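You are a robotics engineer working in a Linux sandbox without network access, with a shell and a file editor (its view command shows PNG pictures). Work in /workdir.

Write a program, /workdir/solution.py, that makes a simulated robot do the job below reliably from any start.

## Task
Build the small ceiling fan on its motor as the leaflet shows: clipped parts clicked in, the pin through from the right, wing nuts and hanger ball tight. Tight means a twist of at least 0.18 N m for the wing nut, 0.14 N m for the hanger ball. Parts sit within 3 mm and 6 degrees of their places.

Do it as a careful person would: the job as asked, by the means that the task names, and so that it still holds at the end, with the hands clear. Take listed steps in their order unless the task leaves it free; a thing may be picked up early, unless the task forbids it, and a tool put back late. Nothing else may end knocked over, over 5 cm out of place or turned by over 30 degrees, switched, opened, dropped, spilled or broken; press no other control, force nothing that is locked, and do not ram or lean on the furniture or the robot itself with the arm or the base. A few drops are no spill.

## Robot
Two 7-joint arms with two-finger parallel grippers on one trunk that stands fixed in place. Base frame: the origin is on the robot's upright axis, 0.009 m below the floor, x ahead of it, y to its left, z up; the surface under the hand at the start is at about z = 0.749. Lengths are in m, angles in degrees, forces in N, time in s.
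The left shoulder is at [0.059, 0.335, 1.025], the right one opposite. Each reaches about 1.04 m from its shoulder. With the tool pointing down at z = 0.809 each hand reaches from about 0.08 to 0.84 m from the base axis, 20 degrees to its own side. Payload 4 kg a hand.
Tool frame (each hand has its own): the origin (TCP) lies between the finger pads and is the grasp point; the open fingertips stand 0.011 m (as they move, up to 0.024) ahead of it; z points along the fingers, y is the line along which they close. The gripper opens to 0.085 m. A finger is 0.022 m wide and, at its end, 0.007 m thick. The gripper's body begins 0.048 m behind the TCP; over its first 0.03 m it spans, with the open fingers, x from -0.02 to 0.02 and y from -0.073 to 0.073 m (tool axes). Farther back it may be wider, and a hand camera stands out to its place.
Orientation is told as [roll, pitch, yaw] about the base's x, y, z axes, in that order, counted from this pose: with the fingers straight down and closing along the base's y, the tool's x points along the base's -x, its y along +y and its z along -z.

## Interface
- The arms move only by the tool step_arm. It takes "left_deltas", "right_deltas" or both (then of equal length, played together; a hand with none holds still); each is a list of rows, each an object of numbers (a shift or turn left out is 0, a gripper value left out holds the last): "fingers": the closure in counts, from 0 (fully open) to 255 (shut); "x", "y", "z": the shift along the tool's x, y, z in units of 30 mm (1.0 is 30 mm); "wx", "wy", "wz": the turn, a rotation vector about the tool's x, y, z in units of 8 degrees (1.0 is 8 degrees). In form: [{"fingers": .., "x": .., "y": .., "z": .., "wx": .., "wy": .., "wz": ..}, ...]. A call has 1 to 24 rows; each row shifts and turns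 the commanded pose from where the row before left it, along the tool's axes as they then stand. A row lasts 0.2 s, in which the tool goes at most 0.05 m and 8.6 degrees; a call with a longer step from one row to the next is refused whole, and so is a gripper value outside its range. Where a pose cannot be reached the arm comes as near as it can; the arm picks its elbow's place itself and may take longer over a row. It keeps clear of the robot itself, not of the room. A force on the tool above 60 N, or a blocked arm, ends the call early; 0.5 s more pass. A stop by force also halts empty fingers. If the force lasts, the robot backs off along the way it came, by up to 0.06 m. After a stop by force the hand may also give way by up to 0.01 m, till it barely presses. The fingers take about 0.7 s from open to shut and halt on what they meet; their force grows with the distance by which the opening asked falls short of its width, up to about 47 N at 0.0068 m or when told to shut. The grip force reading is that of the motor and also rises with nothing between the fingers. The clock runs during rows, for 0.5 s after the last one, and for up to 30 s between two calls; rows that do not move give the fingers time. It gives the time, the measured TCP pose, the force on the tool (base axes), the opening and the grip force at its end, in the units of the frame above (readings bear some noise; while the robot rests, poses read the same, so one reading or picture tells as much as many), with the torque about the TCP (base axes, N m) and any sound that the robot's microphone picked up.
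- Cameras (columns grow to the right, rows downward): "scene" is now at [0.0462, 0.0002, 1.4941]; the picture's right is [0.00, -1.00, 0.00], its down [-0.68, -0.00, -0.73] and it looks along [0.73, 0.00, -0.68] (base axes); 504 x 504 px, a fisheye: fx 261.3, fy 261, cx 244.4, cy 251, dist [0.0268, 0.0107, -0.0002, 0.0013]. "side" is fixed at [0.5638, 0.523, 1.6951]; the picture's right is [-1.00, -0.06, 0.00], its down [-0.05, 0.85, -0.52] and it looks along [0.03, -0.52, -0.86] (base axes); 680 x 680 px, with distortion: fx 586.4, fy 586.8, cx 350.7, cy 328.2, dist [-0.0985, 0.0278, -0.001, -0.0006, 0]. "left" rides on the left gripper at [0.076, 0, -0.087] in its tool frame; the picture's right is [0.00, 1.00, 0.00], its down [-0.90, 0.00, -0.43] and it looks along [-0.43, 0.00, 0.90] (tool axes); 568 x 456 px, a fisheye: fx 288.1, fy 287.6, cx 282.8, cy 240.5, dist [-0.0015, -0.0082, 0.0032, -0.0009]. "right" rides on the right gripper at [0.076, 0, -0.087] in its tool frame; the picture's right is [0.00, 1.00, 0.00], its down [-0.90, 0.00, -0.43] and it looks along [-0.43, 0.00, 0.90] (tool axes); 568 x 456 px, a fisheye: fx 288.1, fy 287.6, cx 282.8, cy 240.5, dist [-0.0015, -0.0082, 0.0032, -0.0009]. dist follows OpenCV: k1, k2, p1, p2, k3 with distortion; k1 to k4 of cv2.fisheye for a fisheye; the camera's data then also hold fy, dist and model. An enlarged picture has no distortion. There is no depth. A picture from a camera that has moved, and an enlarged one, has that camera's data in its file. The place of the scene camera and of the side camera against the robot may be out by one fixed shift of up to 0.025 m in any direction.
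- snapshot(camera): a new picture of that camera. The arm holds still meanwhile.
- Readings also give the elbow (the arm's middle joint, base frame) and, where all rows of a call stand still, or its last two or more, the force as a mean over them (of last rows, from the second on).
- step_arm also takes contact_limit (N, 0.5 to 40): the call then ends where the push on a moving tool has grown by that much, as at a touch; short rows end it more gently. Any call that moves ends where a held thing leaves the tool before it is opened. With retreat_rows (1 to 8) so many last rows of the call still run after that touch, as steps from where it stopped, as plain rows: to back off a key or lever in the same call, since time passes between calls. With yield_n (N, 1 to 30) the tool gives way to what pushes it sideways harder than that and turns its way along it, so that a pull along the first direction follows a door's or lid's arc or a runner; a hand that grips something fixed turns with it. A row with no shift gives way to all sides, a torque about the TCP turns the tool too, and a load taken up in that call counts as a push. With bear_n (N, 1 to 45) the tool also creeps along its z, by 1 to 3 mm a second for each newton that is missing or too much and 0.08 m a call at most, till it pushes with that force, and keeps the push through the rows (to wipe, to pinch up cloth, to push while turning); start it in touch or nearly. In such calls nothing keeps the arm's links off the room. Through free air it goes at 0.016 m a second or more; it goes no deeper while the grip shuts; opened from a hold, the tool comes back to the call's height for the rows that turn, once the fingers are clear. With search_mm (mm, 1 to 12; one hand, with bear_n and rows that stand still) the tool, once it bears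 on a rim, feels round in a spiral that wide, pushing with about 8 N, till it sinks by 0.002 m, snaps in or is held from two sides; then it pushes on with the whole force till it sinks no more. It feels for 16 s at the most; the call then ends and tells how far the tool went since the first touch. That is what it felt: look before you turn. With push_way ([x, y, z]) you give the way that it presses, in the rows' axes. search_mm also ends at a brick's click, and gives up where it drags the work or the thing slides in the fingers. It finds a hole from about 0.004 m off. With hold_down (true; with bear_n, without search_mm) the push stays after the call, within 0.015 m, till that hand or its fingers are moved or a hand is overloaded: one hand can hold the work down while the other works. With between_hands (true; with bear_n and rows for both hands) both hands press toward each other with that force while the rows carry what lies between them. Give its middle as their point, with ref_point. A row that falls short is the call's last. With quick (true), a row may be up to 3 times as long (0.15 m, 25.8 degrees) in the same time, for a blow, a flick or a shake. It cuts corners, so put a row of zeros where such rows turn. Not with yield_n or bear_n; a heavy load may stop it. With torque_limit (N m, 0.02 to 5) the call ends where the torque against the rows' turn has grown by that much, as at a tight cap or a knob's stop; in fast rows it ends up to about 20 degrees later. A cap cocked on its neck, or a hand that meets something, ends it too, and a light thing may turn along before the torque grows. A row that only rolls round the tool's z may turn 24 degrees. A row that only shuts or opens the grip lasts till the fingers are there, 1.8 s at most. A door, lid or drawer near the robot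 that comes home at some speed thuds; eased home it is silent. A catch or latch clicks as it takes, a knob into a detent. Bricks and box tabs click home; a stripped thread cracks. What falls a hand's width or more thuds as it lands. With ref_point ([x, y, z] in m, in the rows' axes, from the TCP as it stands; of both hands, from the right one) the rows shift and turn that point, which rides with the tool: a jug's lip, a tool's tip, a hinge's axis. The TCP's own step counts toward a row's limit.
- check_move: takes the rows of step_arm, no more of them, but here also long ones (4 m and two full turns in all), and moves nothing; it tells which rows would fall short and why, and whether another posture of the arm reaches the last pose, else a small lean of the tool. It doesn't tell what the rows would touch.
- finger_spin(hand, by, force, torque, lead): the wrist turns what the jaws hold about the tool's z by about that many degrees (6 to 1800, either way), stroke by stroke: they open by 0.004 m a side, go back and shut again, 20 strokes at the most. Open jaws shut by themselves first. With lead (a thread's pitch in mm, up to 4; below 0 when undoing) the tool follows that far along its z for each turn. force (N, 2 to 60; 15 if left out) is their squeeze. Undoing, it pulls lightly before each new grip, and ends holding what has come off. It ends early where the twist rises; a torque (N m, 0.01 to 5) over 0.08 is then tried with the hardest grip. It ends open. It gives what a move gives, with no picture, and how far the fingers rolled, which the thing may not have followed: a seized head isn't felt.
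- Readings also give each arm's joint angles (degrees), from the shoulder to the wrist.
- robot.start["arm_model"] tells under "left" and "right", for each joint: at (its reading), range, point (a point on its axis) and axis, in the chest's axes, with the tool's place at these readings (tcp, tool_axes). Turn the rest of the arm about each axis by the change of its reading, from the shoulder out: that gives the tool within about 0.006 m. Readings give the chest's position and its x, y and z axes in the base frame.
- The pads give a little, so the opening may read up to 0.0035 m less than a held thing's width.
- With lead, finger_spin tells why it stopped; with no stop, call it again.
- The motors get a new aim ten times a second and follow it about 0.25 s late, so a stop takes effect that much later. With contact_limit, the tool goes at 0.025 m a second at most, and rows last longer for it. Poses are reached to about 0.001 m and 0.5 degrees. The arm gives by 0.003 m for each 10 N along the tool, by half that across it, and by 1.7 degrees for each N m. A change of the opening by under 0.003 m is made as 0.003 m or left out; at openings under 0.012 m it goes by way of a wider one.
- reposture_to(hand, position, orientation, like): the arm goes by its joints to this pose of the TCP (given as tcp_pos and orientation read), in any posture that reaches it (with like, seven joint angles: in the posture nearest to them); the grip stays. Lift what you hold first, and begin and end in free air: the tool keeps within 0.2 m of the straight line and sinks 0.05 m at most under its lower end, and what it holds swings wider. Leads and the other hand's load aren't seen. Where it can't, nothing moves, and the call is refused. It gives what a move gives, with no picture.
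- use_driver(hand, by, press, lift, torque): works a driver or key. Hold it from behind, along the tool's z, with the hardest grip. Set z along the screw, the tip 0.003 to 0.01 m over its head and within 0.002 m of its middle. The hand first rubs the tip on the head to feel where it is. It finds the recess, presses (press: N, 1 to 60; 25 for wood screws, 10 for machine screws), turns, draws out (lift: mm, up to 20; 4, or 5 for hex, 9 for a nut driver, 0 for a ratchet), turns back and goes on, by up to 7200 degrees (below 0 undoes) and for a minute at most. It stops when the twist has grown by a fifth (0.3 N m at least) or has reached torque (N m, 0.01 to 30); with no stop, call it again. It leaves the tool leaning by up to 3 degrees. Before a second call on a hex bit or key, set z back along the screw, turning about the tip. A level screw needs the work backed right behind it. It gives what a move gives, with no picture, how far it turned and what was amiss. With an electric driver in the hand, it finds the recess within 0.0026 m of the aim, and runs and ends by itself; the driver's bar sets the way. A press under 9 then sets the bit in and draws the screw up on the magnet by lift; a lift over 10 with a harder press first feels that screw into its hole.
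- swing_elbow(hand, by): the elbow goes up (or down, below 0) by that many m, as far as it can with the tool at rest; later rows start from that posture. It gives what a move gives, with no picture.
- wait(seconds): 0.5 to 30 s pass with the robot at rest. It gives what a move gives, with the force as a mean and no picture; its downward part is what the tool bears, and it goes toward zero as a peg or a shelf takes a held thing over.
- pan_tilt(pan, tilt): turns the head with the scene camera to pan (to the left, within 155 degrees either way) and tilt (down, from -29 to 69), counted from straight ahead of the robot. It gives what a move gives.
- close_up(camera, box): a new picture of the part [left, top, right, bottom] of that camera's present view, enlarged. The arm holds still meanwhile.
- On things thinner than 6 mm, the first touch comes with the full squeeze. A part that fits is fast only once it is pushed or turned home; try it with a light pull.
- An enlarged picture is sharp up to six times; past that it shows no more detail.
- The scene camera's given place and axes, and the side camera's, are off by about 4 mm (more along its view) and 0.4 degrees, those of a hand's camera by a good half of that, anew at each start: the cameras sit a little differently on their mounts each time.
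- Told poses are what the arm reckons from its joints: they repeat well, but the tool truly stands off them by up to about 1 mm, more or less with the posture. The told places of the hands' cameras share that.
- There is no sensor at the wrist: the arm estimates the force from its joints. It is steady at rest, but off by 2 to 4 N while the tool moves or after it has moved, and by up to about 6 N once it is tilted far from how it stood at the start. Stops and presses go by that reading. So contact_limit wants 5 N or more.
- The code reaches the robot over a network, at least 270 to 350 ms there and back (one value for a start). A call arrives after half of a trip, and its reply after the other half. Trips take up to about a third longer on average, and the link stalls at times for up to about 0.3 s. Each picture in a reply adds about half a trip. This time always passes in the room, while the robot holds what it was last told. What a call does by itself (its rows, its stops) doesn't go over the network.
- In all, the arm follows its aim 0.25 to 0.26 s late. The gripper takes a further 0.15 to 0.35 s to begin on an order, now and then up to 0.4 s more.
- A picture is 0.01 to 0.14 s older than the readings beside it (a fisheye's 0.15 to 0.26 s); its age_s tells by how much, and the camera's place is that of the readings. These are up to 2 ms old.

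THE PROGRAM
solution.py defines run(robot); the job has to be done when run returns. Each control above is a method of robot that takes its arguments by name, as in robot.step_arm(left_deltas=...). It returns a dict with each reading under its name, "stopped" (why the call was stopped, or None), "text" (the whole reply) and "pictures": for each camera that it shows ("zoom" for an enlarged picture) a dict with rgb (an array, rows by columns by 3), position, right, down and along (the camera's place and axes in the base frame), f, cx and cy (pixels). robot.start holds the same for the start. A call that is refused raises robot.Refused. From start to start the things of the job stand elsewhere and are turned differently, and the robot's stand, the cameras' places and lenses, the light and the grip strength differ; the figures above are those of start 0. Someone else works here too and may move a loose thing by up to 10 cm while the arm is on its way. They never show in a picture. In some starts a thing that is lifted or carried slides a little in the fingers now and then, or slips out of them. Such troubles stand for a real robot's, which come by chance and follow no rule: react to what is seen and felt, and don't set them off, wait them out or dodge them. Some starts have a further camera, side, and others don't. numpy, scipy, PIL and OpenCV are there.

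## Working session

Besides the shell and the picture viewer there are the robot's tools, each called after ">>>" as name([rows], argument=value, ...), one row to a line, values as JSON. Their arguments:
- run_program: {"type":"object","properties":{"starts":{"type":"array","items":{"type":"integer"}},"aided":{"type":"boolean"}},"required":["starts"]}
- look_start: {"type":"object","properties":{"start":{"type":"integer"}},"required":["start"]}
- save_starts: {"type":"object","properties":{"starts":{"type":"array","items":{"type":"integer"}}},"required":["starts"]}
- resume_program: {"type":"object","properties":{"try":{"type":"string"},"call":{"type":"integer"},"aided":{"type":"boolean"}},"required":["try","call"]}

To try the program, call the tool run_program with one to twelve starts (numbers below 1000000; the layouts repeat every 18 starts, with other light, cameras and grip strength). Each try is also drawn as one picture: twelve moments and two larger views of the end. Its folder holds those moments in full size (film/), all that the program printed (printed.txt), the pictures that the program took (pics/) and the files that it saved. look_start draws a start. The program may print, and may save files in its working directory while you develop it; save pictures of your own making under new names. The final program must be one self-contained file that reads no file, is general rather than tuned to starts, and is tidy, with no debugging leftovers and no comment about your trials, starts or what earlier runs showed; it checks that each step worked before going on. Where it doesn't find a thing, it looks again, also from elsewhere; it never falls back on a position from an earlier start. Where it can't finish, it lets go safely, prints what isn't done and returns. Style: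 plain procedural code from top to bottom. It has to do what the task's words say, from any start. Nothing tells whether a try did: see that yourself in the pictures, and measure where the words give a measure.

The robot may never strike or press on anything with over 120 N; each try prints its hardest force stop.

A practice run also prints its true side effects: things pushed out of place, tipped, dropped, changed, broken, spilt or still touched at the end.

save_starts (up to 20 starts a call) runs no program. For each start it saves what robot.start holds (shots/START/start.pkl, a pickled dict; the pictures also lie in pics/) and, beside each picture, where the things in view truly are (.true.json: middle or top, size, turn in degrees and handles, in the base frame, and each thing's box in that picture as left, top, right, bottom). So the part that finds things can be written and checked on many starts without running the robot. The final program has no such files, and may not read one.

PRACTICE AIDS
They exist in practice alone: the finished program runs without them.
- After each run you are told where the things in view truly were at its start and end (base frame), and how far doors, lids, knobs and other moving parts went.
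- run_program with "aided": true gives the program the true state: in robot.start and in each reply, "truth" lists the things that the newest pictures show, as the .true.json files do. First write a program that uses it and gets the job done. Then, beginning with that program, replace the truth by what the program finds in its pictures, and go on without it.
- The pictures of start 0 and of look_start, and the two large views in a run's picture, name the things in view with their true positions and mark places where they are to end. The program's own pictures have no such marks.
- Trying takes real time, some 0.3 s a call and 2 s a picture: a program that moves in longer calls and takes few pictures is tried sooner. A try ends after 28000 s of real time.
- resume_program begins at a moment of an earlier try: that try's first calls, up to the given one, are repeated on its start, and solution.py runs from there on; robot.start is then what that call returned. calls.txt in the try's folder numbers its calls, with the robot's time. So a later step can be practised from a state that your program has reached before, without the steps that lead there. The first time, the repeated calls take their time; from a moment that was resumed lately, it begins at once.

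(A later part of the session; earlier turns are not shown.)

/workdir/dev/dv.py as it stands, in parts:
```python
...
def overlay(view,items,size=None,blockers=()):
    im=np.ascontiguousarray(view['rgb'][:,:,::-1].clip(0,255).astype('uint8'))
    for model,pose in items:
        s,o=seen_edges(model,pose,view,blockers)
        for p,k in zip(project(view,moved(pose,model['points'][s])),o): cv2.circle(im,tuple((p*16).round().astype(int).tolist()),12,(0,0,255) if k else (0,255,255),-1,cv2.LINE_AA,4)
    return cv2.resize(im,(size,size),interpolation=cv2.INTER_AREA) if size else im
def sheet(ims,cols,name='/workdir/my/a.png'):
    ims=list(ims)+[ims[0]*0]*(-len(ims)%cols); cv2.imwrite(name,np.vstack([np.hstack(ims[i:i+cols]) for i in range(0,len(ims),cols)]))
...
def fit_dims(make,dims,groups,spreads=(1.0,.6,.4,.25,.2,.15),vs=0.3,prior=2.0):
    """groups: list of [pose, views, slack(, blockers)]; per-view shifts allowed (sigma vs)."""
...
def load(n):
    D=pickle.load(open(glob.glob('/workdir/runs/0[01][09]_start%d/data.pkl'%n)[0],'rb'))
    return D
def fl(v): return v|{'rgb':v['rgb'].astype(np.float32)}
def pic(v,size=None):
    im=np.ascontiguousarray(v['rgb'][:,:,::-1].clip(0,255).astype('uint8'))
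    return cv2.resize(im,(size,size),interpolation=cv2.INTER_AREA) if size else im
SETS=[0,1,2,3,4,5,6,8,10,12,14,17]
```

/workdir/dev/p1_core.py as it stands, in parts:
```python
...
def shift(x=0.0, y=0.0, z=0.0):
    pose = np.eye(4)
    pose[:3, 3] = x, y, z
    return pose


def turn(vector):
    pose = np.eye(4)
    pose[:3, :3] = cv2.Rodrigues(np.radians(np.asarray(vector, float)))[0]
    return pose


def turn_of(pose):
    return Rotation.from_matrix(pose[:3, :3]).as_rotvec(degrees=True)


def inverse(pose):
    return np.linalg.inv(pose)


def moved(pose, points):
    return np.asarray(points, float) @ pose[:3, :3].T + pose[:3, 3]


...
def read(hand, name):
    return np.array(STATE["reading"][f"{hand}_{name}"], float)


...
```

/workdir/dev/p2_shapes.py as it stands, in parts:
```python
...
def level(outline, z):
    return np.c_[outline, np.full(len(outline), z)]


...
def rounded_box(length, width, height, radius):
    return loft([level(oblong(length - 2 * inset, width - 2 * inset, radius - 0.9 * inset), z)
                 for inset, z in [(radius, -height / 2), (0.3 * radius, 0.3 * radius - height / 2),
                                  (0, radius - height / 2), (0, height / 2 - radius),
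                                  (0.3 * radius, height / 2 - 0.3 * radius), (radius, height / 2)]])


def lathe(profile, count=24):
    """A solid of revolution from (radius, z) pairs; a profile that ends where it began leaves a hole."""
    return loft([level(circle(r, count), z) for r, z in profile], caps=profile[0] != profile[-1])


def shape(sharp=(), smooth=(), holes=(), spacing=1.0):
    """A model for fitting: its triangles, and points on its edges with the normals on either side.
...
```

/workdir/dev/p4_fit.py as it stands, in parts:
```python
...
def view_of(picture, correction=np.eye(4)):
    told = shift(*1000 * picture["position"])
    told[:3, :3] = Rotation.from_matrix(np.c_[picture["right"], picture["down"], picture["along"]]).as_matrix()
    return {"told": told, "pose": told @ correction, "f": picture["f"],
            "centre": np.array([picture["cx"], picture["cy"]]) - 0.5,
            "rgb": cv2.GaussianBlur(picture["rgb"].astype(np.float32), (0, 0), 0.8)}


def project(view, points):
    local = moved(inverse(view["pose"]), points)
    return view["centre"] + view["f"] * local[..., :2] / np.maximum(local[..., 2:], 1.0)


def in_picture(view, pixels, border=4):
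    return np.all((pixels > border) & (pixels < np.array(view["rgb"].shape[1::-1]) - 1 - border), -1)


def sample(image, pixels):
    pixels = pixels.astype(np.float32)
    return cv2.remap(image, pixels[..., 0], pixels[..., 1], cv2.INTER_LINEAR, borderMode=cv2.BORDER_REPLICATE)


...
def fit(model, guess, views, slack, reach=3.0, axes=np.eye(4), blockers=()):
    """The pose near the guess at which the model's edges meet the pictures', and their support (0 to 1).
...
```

View /workdir/my/a.png

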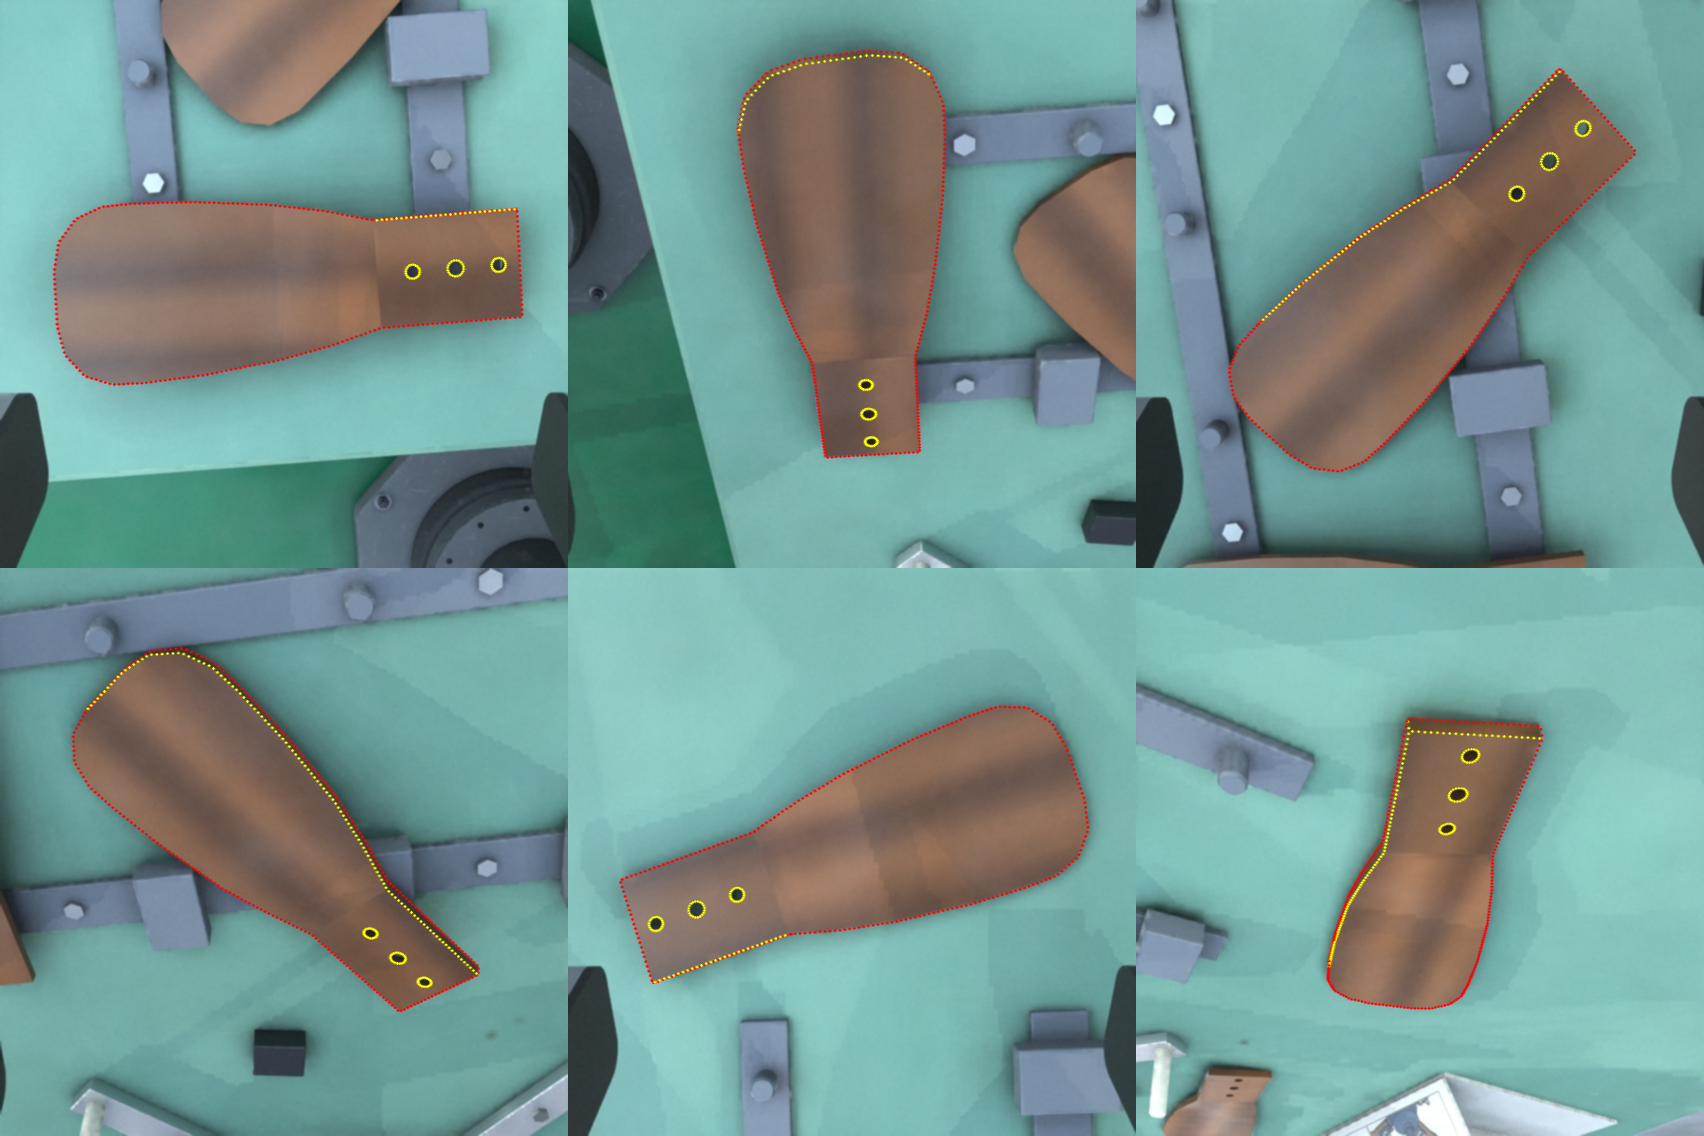

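```bash
cd /workdir; cat > /tmp/a.py <<'E'
exec(open('/workdir/dev/dv.py').read())
V=pickle.load(open('runs/005_start0/views0.pkl','rb'))
ims=[]
for k in ('black','orange','canopy','cover','rod','ball','yoke','arm','clamp'):
    ims+=[pic(v,380) for v in V[k]]
sheet(ims[:20],5)
E
python3 /tmp/a.py
```

```text
(no output)
```

View /workdir/my/a.png

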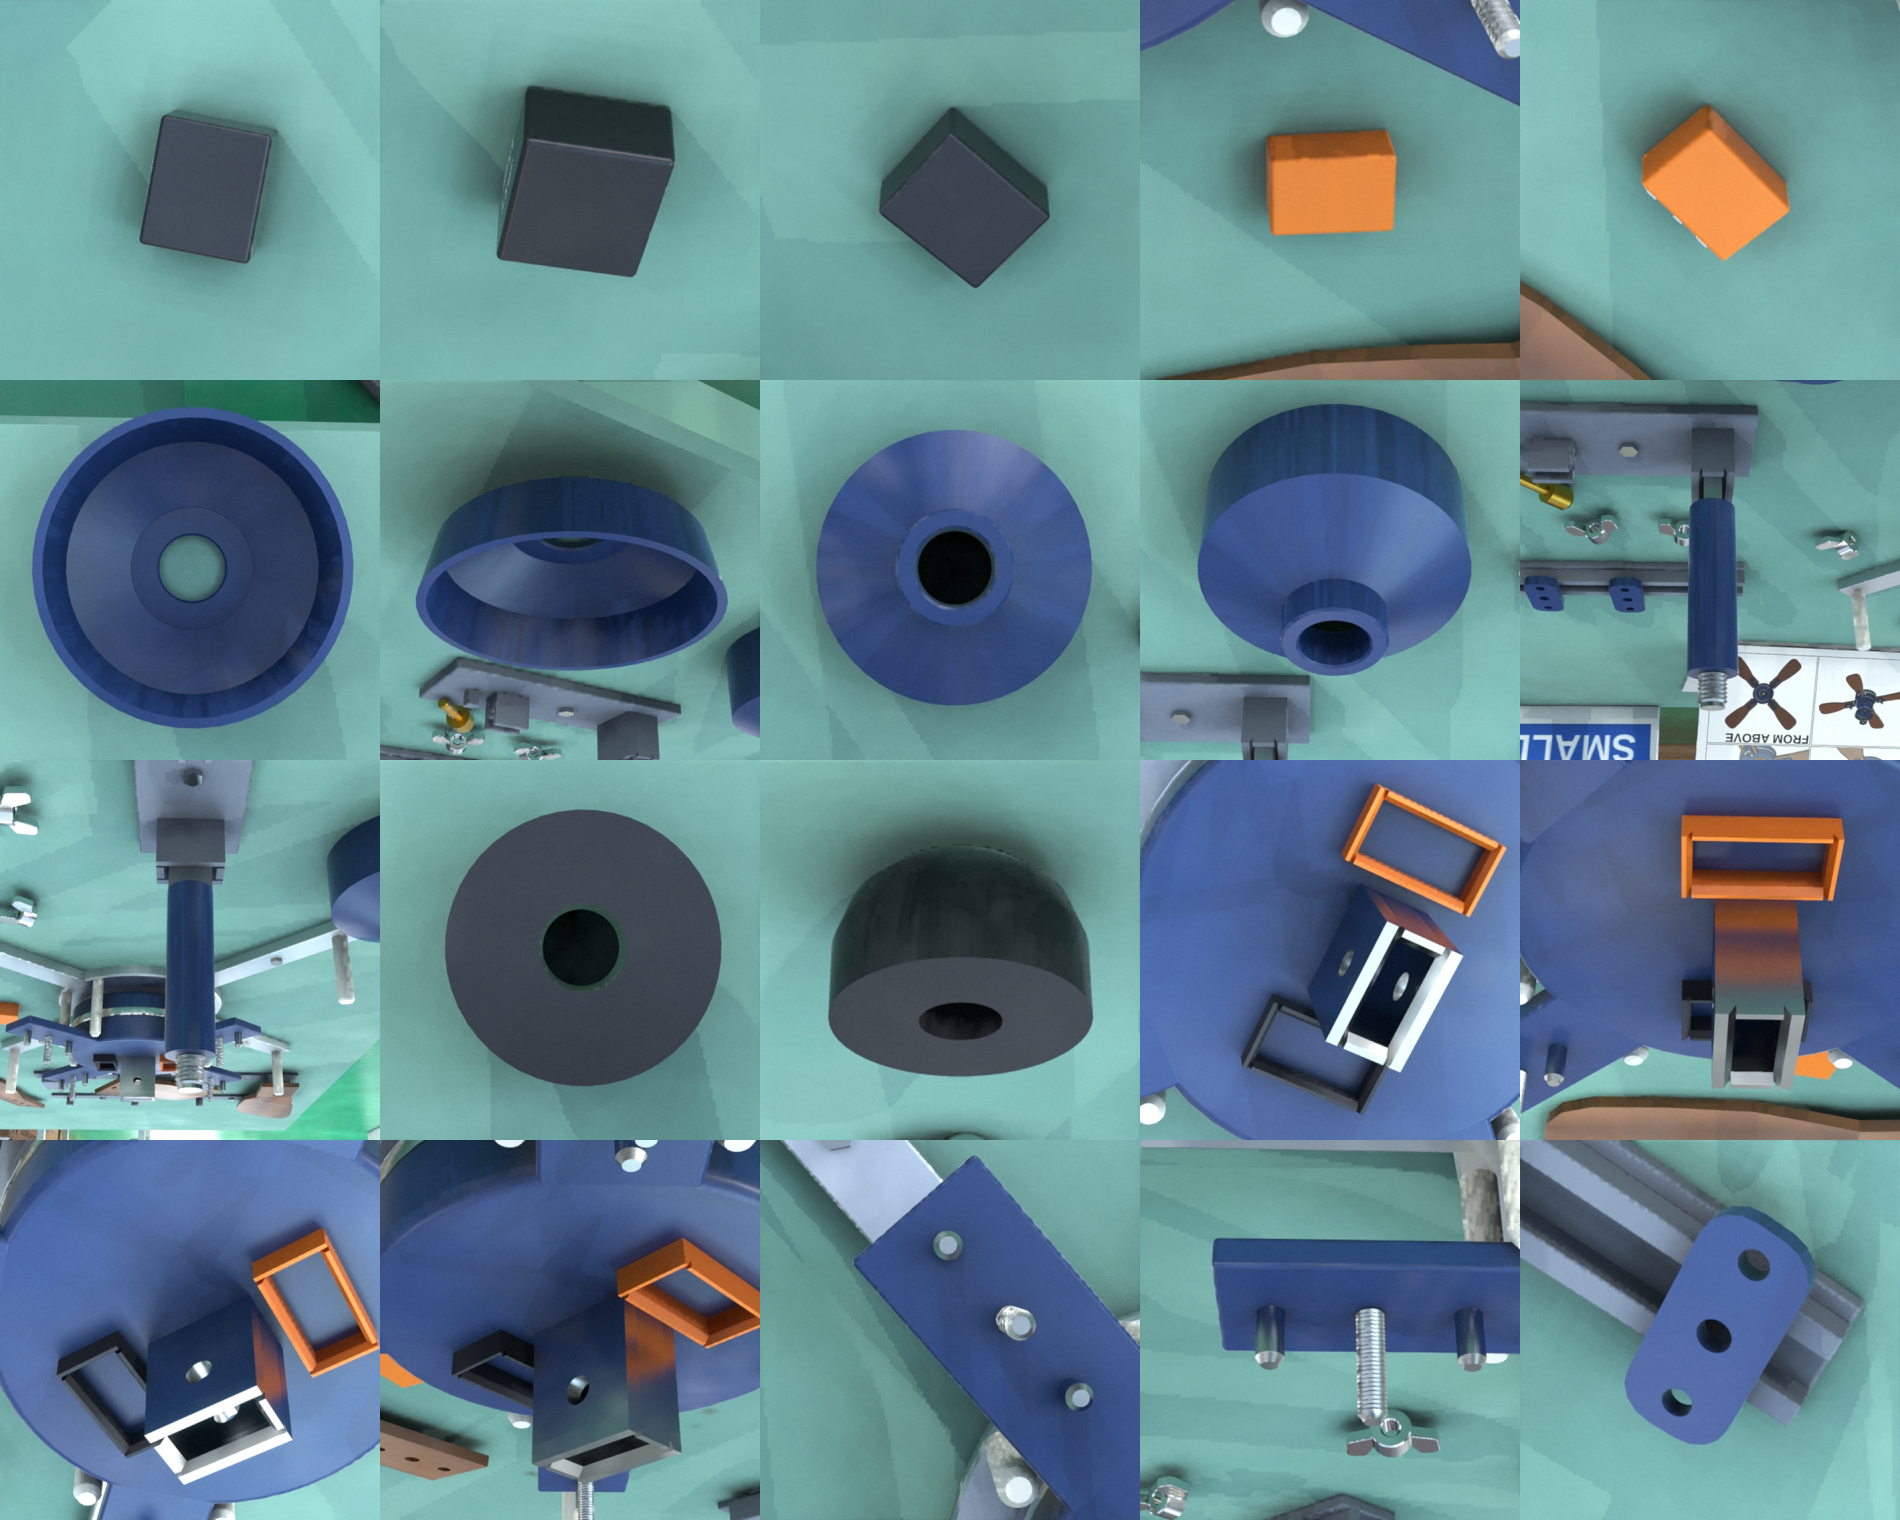

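```bash
cd /workdir; cat > /tmp/a.py <<'E'
exec(open('/workdir/dev/dv.py').read())
V0=pickle.load(open('runs/005_start0/views0.pkl','rb'))
D=load(0); print(D['C']['left'][:3,3],turn_of(D['C']['left']),D['C']['right'][:3,3],turn_of(D['C']['right']))
V={k:[view_of(p,D['C']['left' if k in('black','blade','root') else 'right']) for p in v] for k,v in V0.items()}; ims=[]
def go(name,make,dims,T,views,slack=(5,5,5,.3,.3,10),reach=4):
    T,s=fit(make(*dims),T,views,slack,reach); g=[[T,views,slack]]; print(name,end=' '); m,d=fit_dims(make,dims,g); return m,g[0][0]
v=V['black'][0]; dark=v['rgb'][...,1]<90; r,c=ndimage.center_of_mass(dark); ray=v['pose'][:3,:3]@np.r_[(np.array([c,r])-v['centre'])/v['f'],1]; e=v['pose'][:3,3]; P=e+ray*(755-e[2])/ray[2]; print(P)
mk=lambda a,b,c,r:shape([],[rounded_box(a,b,c,r)])
T,s=max((fit(mk(12,26,21,1.2),shift(*P)@turn(Z*y)@turn(Y*90),V['black'],[4,4,.5,.3,.3,15],4) for y in range(0,180,20)),key=lambda a:a[1])
m,T=go('black',mk,[12,26,21,1.2],T,V['black'])
ims+=[overlay(v,[(m,T)],450) for v in V['black'][1:]]
m,T=go('orange',mk,[12.6,27,19.4,.8],shift(785,-20,755.5)@turn(Z*-15)@turn(Y*90),V['orange']+V['motor'][:1],reach=6)
ims+=[overlay(v,[(m,T)],450) for v in V['orange']]
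m,T=go('canopy',lambda R,H,h,z1,r0,Ri,zi,ri,t,R1,Ri1:shape([lathe([(h,0),(r0,0),(R1,z1),(R,H),(Ri,H),(Ri1,zi),(ri,t),(h,t),(h,0)],48)],spacing=2),[48,34,11.5,12,22,45,15,21,3,44.5,41.5],shift(473,-419,749),V['canopy'],(8,8,.2,.3,.3,1))
ims+=[overlay(v,[(m,T)],450) for v in V['canopy']]
m,T=go('cover',lambda R,H,h,z1,rn,z2,R0:shape([lathe([(R0,0),(R,z1),(rn,z2),(rn,H),(h,H),(h,z2-3),(R-3,z1-2),(R0-3,0),(R0,0)],48)],spacing=2),[44.6,56,11.5,30,16.5,46,44.6],shift(509,-262,749),V['cover'],(8,8,.2,.3,.3,1))
ims+=[overlay(v,[(m,T)],450) for v in V['cover'][1:]]
m,T=go('ball',lambda R,H,h,z1,r2,z2,r3:shape([lathe([(h,0),(r3,0),(r2,z2),(R,z1),(R,H),(h,H),(h,0)],48)]),[20,24,6.3,12,17,5,11],shift(596,-496,749),V['ball'],(8,8,.2,.3,.3,1),8)
ims+=[overlay(v,[(m,T)],450) for v in V['ball'][1:]]
sheet(ims,4)
for t in D['truth']: print(t['name'],t['size'],t['centre'])
E
python3 /tmp/a.py
```

```text
[-1.62 -0.44  1.15] [ 0.03 -0.09  0.05] [-2.05  0.58  4.61] [0.02 0.24 0.06]
[637.98 112.37 755.  ]
black dims [12.3  25.91 21.85  0.88] score 0.62 shift rms 0.09 [637.18 113.24 755.05] tilt 90.0 yaw 176.0
orange dims [12.49 26.11 19.09  1.25] score 0.83 shift rms 0.17 [784.04 -23.96 754.9 ] tilt 90.0 yaw 106.6
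canopy dims [48.06 33.75 11.6  13.55 22.   45.   15.76 21.7   2.98 43.86 41.57] score 0.60 shift rms 0.21 [ 472.62 -419.28  748.95] tilt 0.2 yaw 0.8
cover dims [44.57 55.29 11.26 30.05 17.06 44.23 44.47] score 0.59 shift rms 0.14 [ 508.76 -261.93  748.79] tilt 0.1 yaw -0.3
ball dims [20.02 24.01  6.35 12.16 17.44  4.96 11.91] score 0.64 shift rms 0.11 [ 595.87 -495.47  748.88] tilt 0.1 yaw 0.0
small blade [0.19, 0.074, 0.017] [0.519, 0.289, 0.768]
blade clamp [0.049, 0.022, 0.006] [0.782, -0.291, 0.766]
small blade [0.19, 0.074, 0.017] [0.864, -0.032, 0.754]
blade clamp [0.049, 0.022, 0.006] [0.786, -0.352, 0.766]
small blade [0.19, 0.074, 0.017] [0.661, 0.242, 0.764]
blade clamp [0.049, 0.022, 0.006] [0.784, -0.409, 0.766]
small blade [0.19, 0.074, 0.017] [0.883, 0.294, 0.754]
blade clamp [0.049, 0.022, 0.006] [0.779, -0.459, 0.766]
short downrod [0.021, 0.021, 0.125] [0.627, -0.293, 0.818]
clevis pin [0.044, 0.013, 0.013] [0.656, -0.385, 0.757]
yoke cover [0.089, 0.089, 0.056] [0.509, -0.262, 0.777]
ceiling canopy [0.096, 0.096, 0.034] [0.473, -0.419, 0.766]
wing nut [0.031, 0.014, 0.018] [0.729, -0.211, 0.756]
wing nut [0.031, 0.014, 0.018] [0.707, -0.309, 0.756]
wing nut [0.031, 0.014, 0.018] [0.705, -0.363, 0.756]
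wing nut [0.031, 0.014, 0.018] [0.693, -0.439, 0.756]
```

View /workdir/my/a.png

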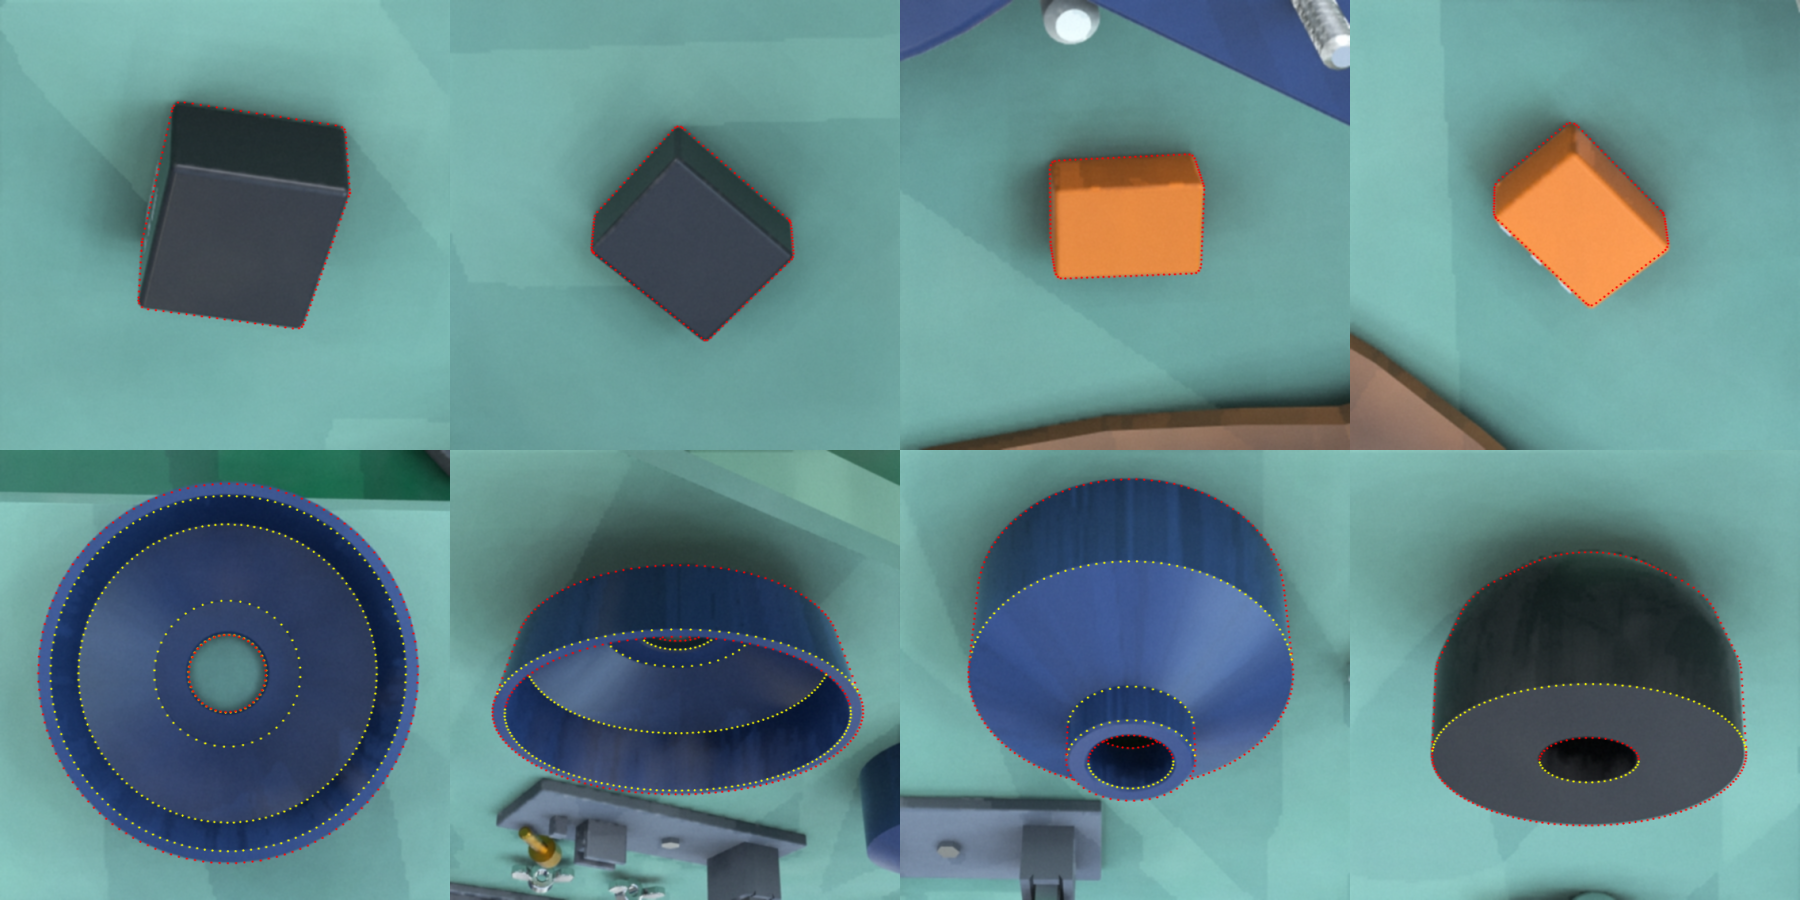

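```bash
cd /workdir
cat > /tmp/a.py <<'E'
exec(open('/workdir/dev/dv.py').read())
ims=[]
xs=np.arange(400,-300,-1.); ys=np.arange(600,-650,-1.)
grid=np.stack([*np.meshgrid(xs,ys,indexing='ij'),np.full((len(xs),len(ys)),-49.)],-1)
for n in SETS:
    D=load(n); M=D['M']['right']; P=moved(M,grid); out=np.zeros(grid.shape,np.float32); best=np.full(grid.shape[:2],1e9)
    tab=min(t['centre'][2] for t in D['truth'] if t['name']=='blade clamp')*1000-17
    print(n,'h',M[2,3]-tab,D['M']['left'][2,3]-tab,[moved(inverse(M),1000*np.array(t['centre'])).round().tolist()[:2] for t in D['truth'] if t['name'] in('short downrod','blade clamp')])
    for v in D['survey']+[D['cal']['right'][0]]:
        px=project(v,P); ok=in_picture(v,px,0); d=np.linalg.norm(P[...,:2]-v['pose'][:2,3],axis=-1); d[~ok]=1e9
        k=d<best; out[k]=sample(fl(v)['rgb'],px)[k]; best[k]=d[k]
    ims.append(out[:,:,::-1].clip(0,255).astype('uint8'))
med=np.median(np.array(ims),0).astype('uint8')
med=cv2.resize(med,None,fx=1.5,fy=1.5)
for x in range(-300,401,50): cv2.line(med,(0,int((400-x)*1.5)),(1875,int((400-x)*1.5)),(0,255,255),1); cv2.putText(med,str(x),(0,int((400-x)*1.5)),0,.5,(255,255,255))
for y in range(-650,601,50): cv2.line(med,(int((600-y)*1.5),0),(int((600-y)*1.5),1050),(0,255,255),1); cv2.putText(med,str(y),(int((600-y)*1.5),15),0,.5,(255,255,255))
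cv2.imwrite('my/b.png',med)
sheet([cv2.resize(i,None,fx=.52,fy=.52,interpolation=cv2.INTER_AREA) for i in ims],3)
E
python3 /tmp/a.py
```

```text
0 h 53.182128894032076 53.24106255971151 [[121.0, -240.0], [127.0, -301.0], [126.0, -358.0], [122.0, -408.0], [-34.0, -245.0]]
1 h 52.6333845160658 52.82395012065615 [[120.0, -240.0], [120.0, -296.0], [119.0, -343.0], [120.0, -408.0], [-35.0, -245.0]]
2 h 52.431439530101215 52.776298627249844 [[125.0, -244.0], [117.0, -300.0], [120.0, -352.0], [124.0, -420.0], [-35.0, -246.0]]
3 h 52.551062595476424 52.23333801494675 [[120.0, -237.0], [117.0, -280.0], [120.0, -345.0], [120.0, -408.0], [-35.0, -244.0]]
4 h 52.270219951498234 52.751898179758996 [[119.0, -243.0], [123.0, -291.0], [123.0, -358.0], [120.0, -404.0], [-35.0, -244.0]]
5 h 52.391231289890925 53.011872345365305 [[121.0, -241.0], [120.0, -302.0], [119.0, -350.0], [121.0, -409.0], [-34.0, -245.0]]
6 h 53.02921988049707 52.90956929045274 [[121.0, -240.0], [127.0, -313.0], [122.0, -353.0], [121.0, -408.0], [-34.0, -245.0]]
8 h 53.56812268664362 53.4005213598291 [[121.0, -240.0], [120.0, -295.0], [121.0, -351.0], [121.0, -408.0], [-34.0, -245.0]]
10 h 53.36939236648425 53.88056672871028 [[120.0, -240.0], [118.0, -303.0], [120.0, -356.0], [120.0, -408.0], [-35.0, -245.0]]
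12 h 52.850625532879235 52.39361756071037 [[120.0, -233.0], [121.0, -295.0], [125.0, -348.0], [123.0, -414.0], [-34.0, -245.0]]
14 h 53.16213128461095 53.38946436943479 [[115.0, -236.0], [119.0, -297.0], [117.0, -362.0], [118.0, -408.0], [-36.0, -245.0]]
17 h 54.474558641790736 53.57880847184936 [[119.0, -240.0], [121.0, -294.0], [121.0, -351.0], [122.0, -407.0], [-34.0, -244.0]]
```

View /workdir/my/a.png

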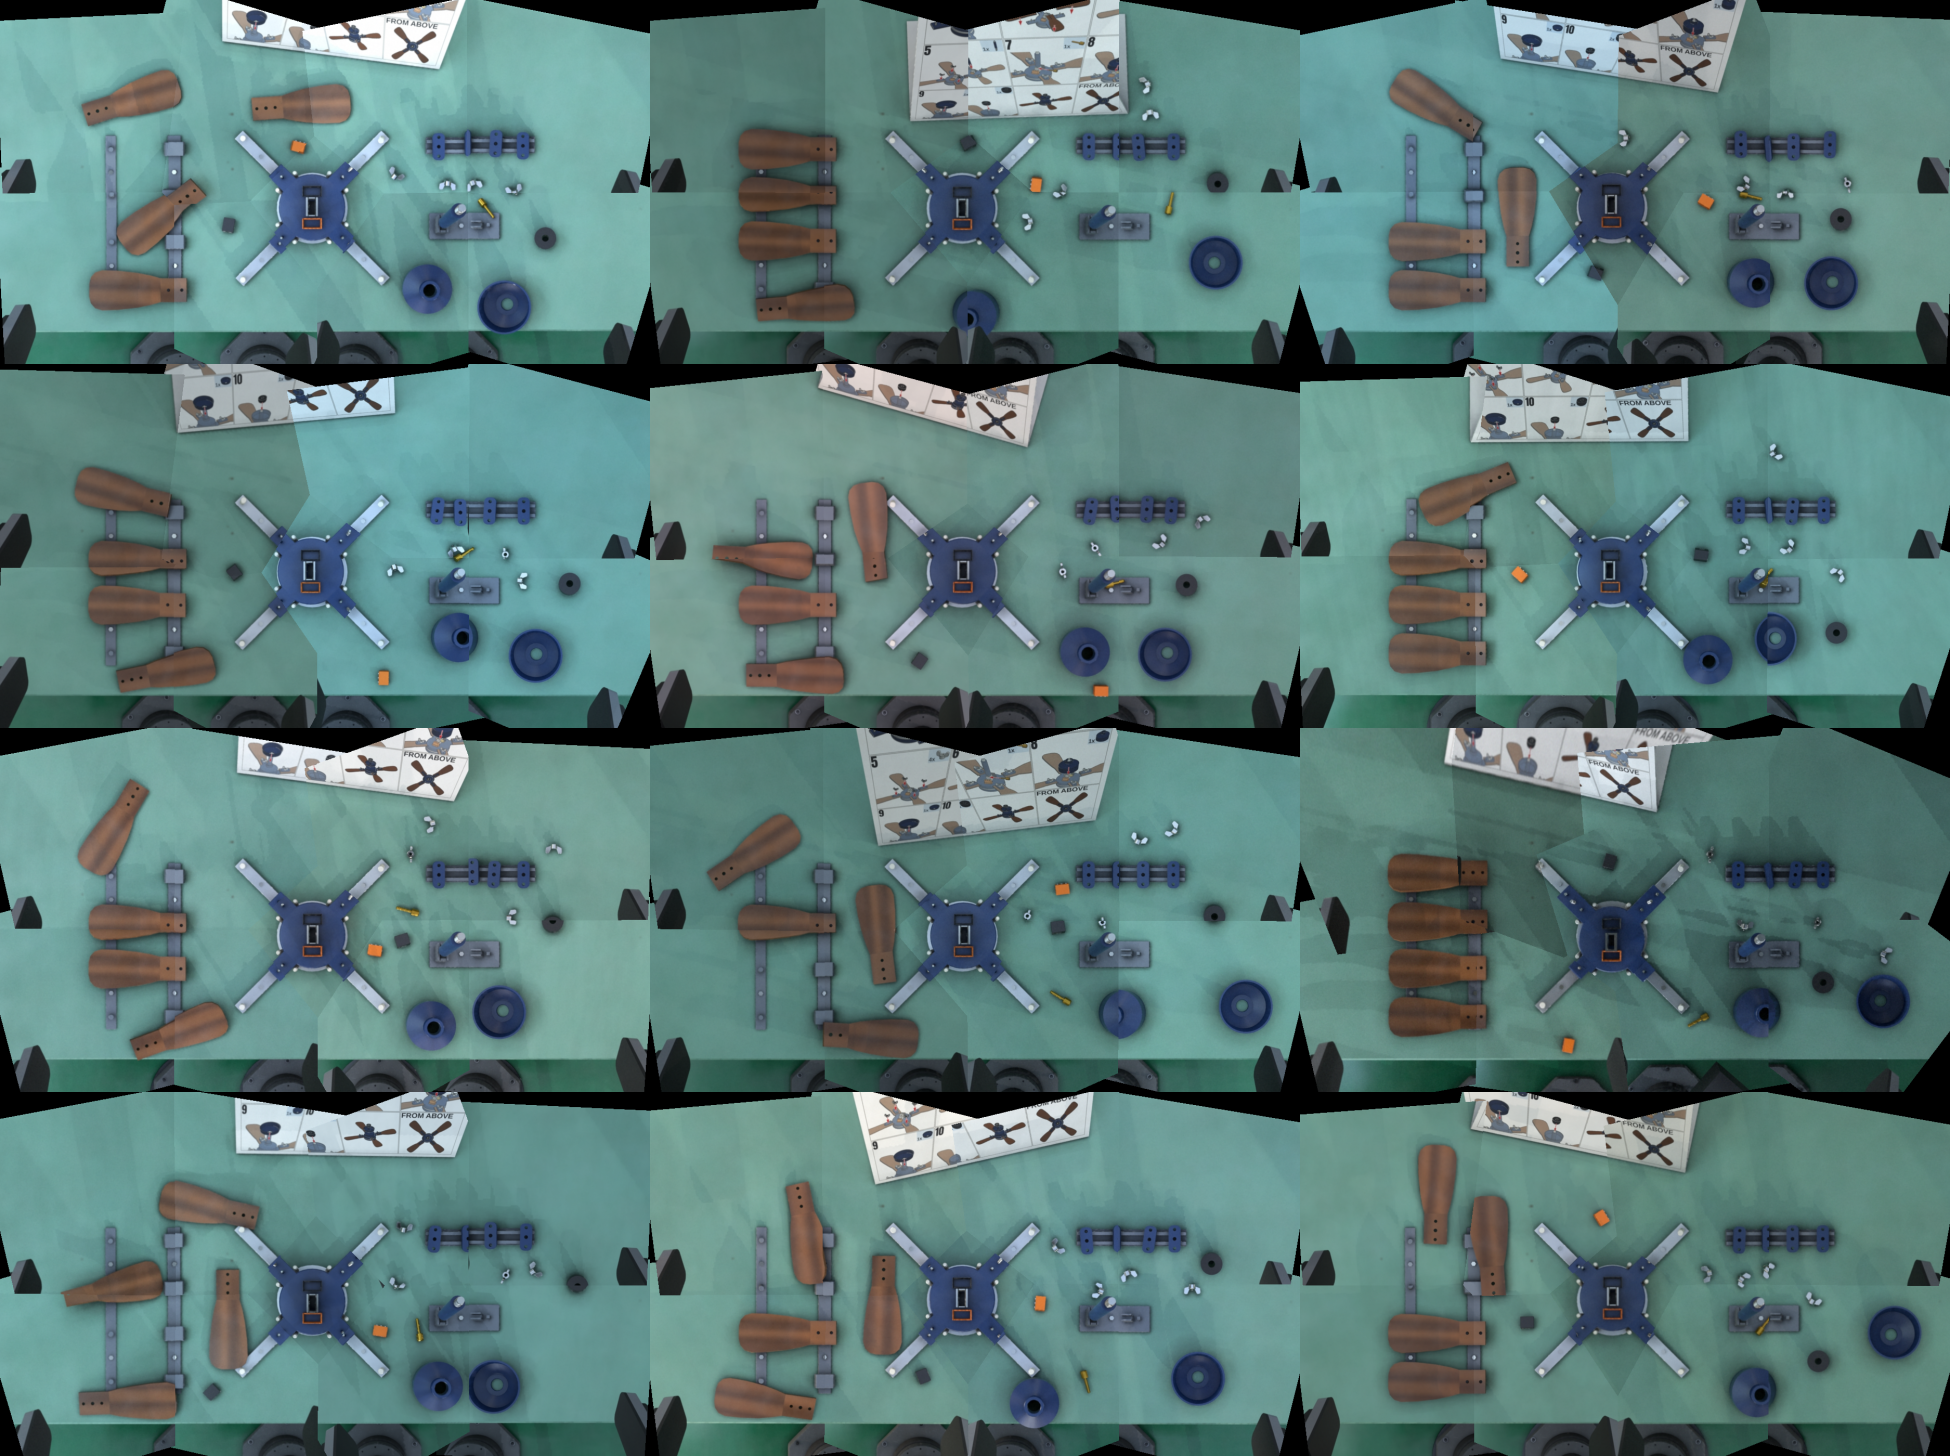

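View /workdir/my/b.png

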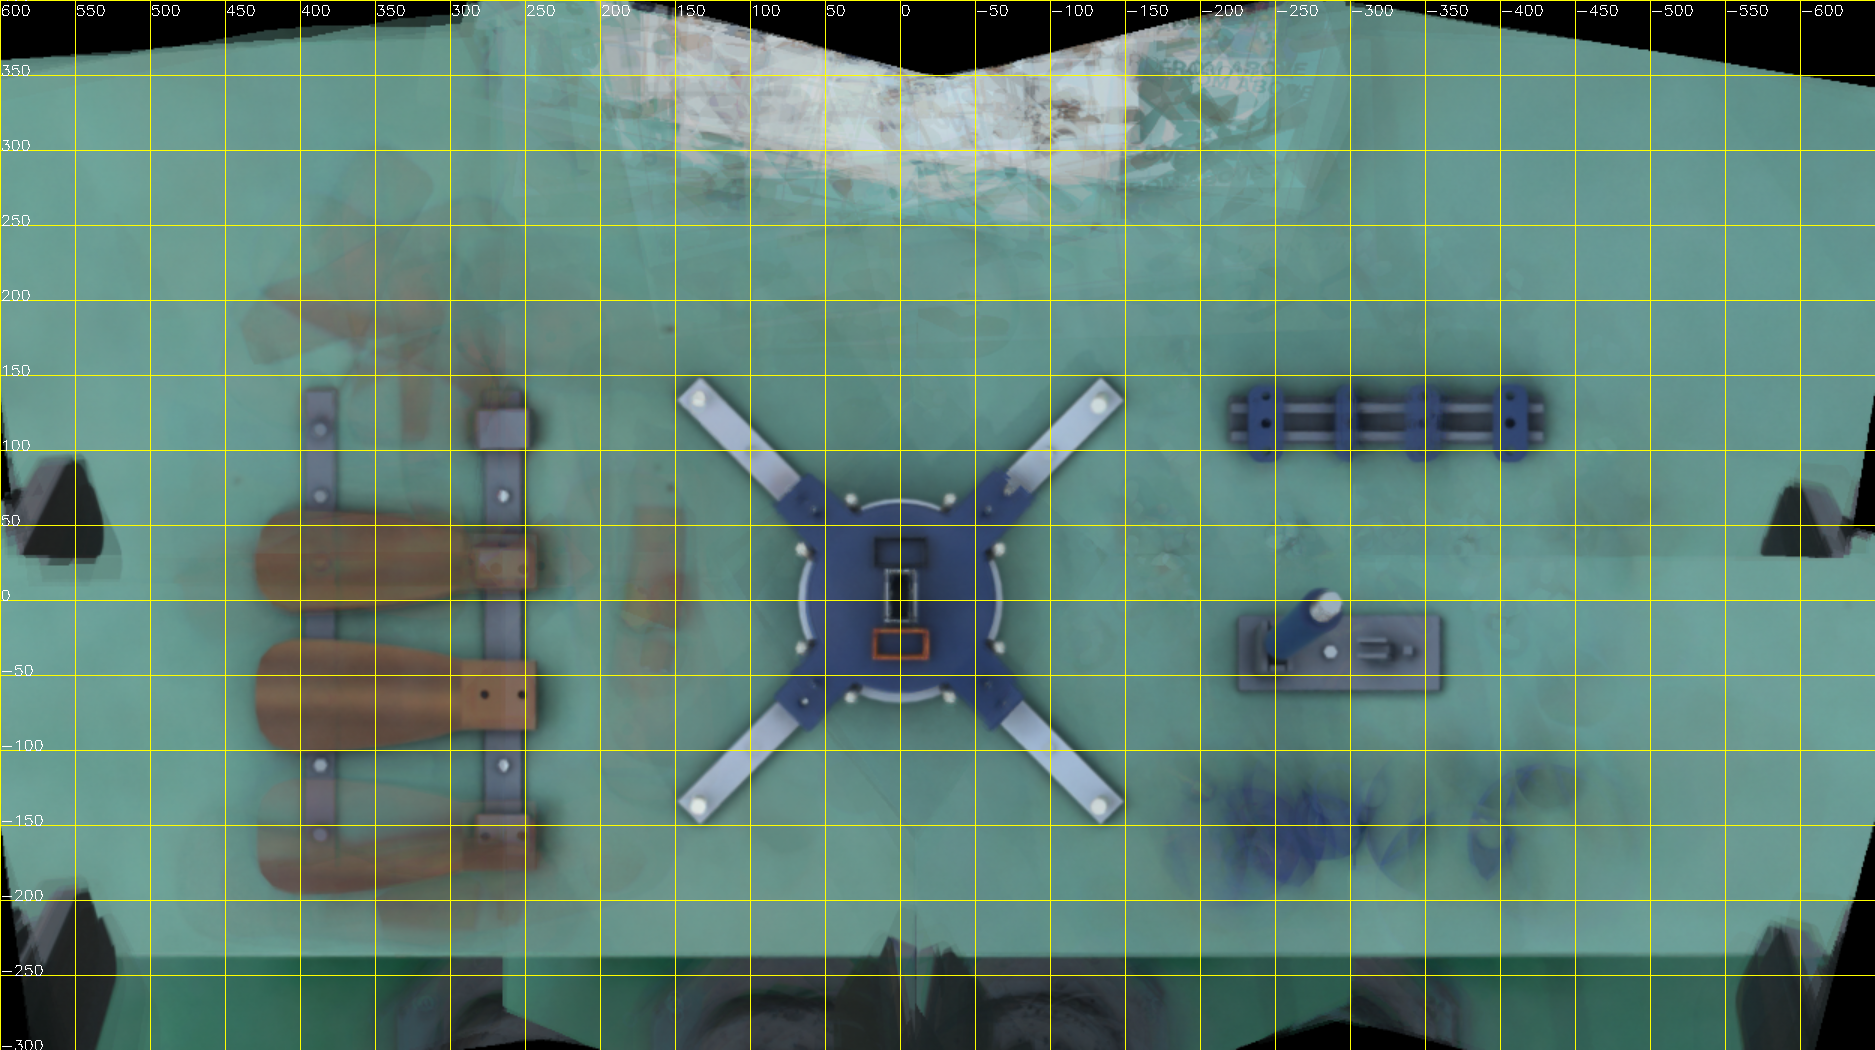

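```bash
cd /workdir; cat > /tmp/a.py <<'E'
exec(open('/workdir/dev/dv.py').read())
ims=[]
for n in SETS:
    D=load(n); M=D['M']['right']
    A=np.full((330,660,3),255,np.uint8)
    for v in D['survey']:
        rgb=fl(v)['rgb']; L=np.log(rgb+8)
        g=np.stack([*np.meshgrid(np.arange(-230,250,1.5),np.arange(-560,480,1.5)),],-1).reshape(-1,2); g=g[(g[:,0]<160)|(abs(g[:,1])>310)]
        px=project(v,moved(M,level(g,-53))); px=px[in_picture(v,px)].astype(int)
        gr=ndimage.gaussian_gradient_magnitude(L.mean(2),1.)+ndimage.gaussian_gradient_magnitude(L[...,0]-L[...,2],1.)
        c=L[px[:,1],px[:,0]]; t=np.median(c,0); k=gr[px[:,1],px[:,0]]<.04; c=(c-t)[k]; col=rgb[px[:,1],px[:,0]][k][:,::-1]
        u=(100+ (c[:,0]-c[:,1])*150).astype(int).clip(0,329); w=(150-(c[:,2]-c[:,1])*130).astype(int).clip(0,329); A[w,u]=col
        w=(100-c[:,1]*100).astype(int).clip(0,329); A[w,u+330]=col
    for q in (0,.5,1):
        for o in (0,330): cv2.line(A,(o+int(100+150*q),0),(o+int(100+150*q),330),(0,0,0))
    for q in (-1,-.5,0,.5,1): cv2.line(A,(0,int(150-130*q)),(320,int(150-130*q)),(0,0,0))
    for q in (-2,-1,0): cv2.line(A,(335,int(100-100*q)),(650,int(100-100*q)),(0,0,0))
    print(n,np.exp(t)-8)
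    ims.append(A)
sheet(ims,3)
E
python3 /tmp/a.py
```

```text
0 [116. 162. 162.]
1 [80. 75. 73.]
2 [ 95. 146. 149.]
3 [87. 90. 91.]
4 [114. 133. 132.]
5 [108. 122. 120.]
6 [111. 121. 124.]
8 [82. 85. 86.]
10 [85. 75. 69.]
12 [101. 133. 135.]
14 [110. 144. 136.]
17 [100. 132. 127.]
```

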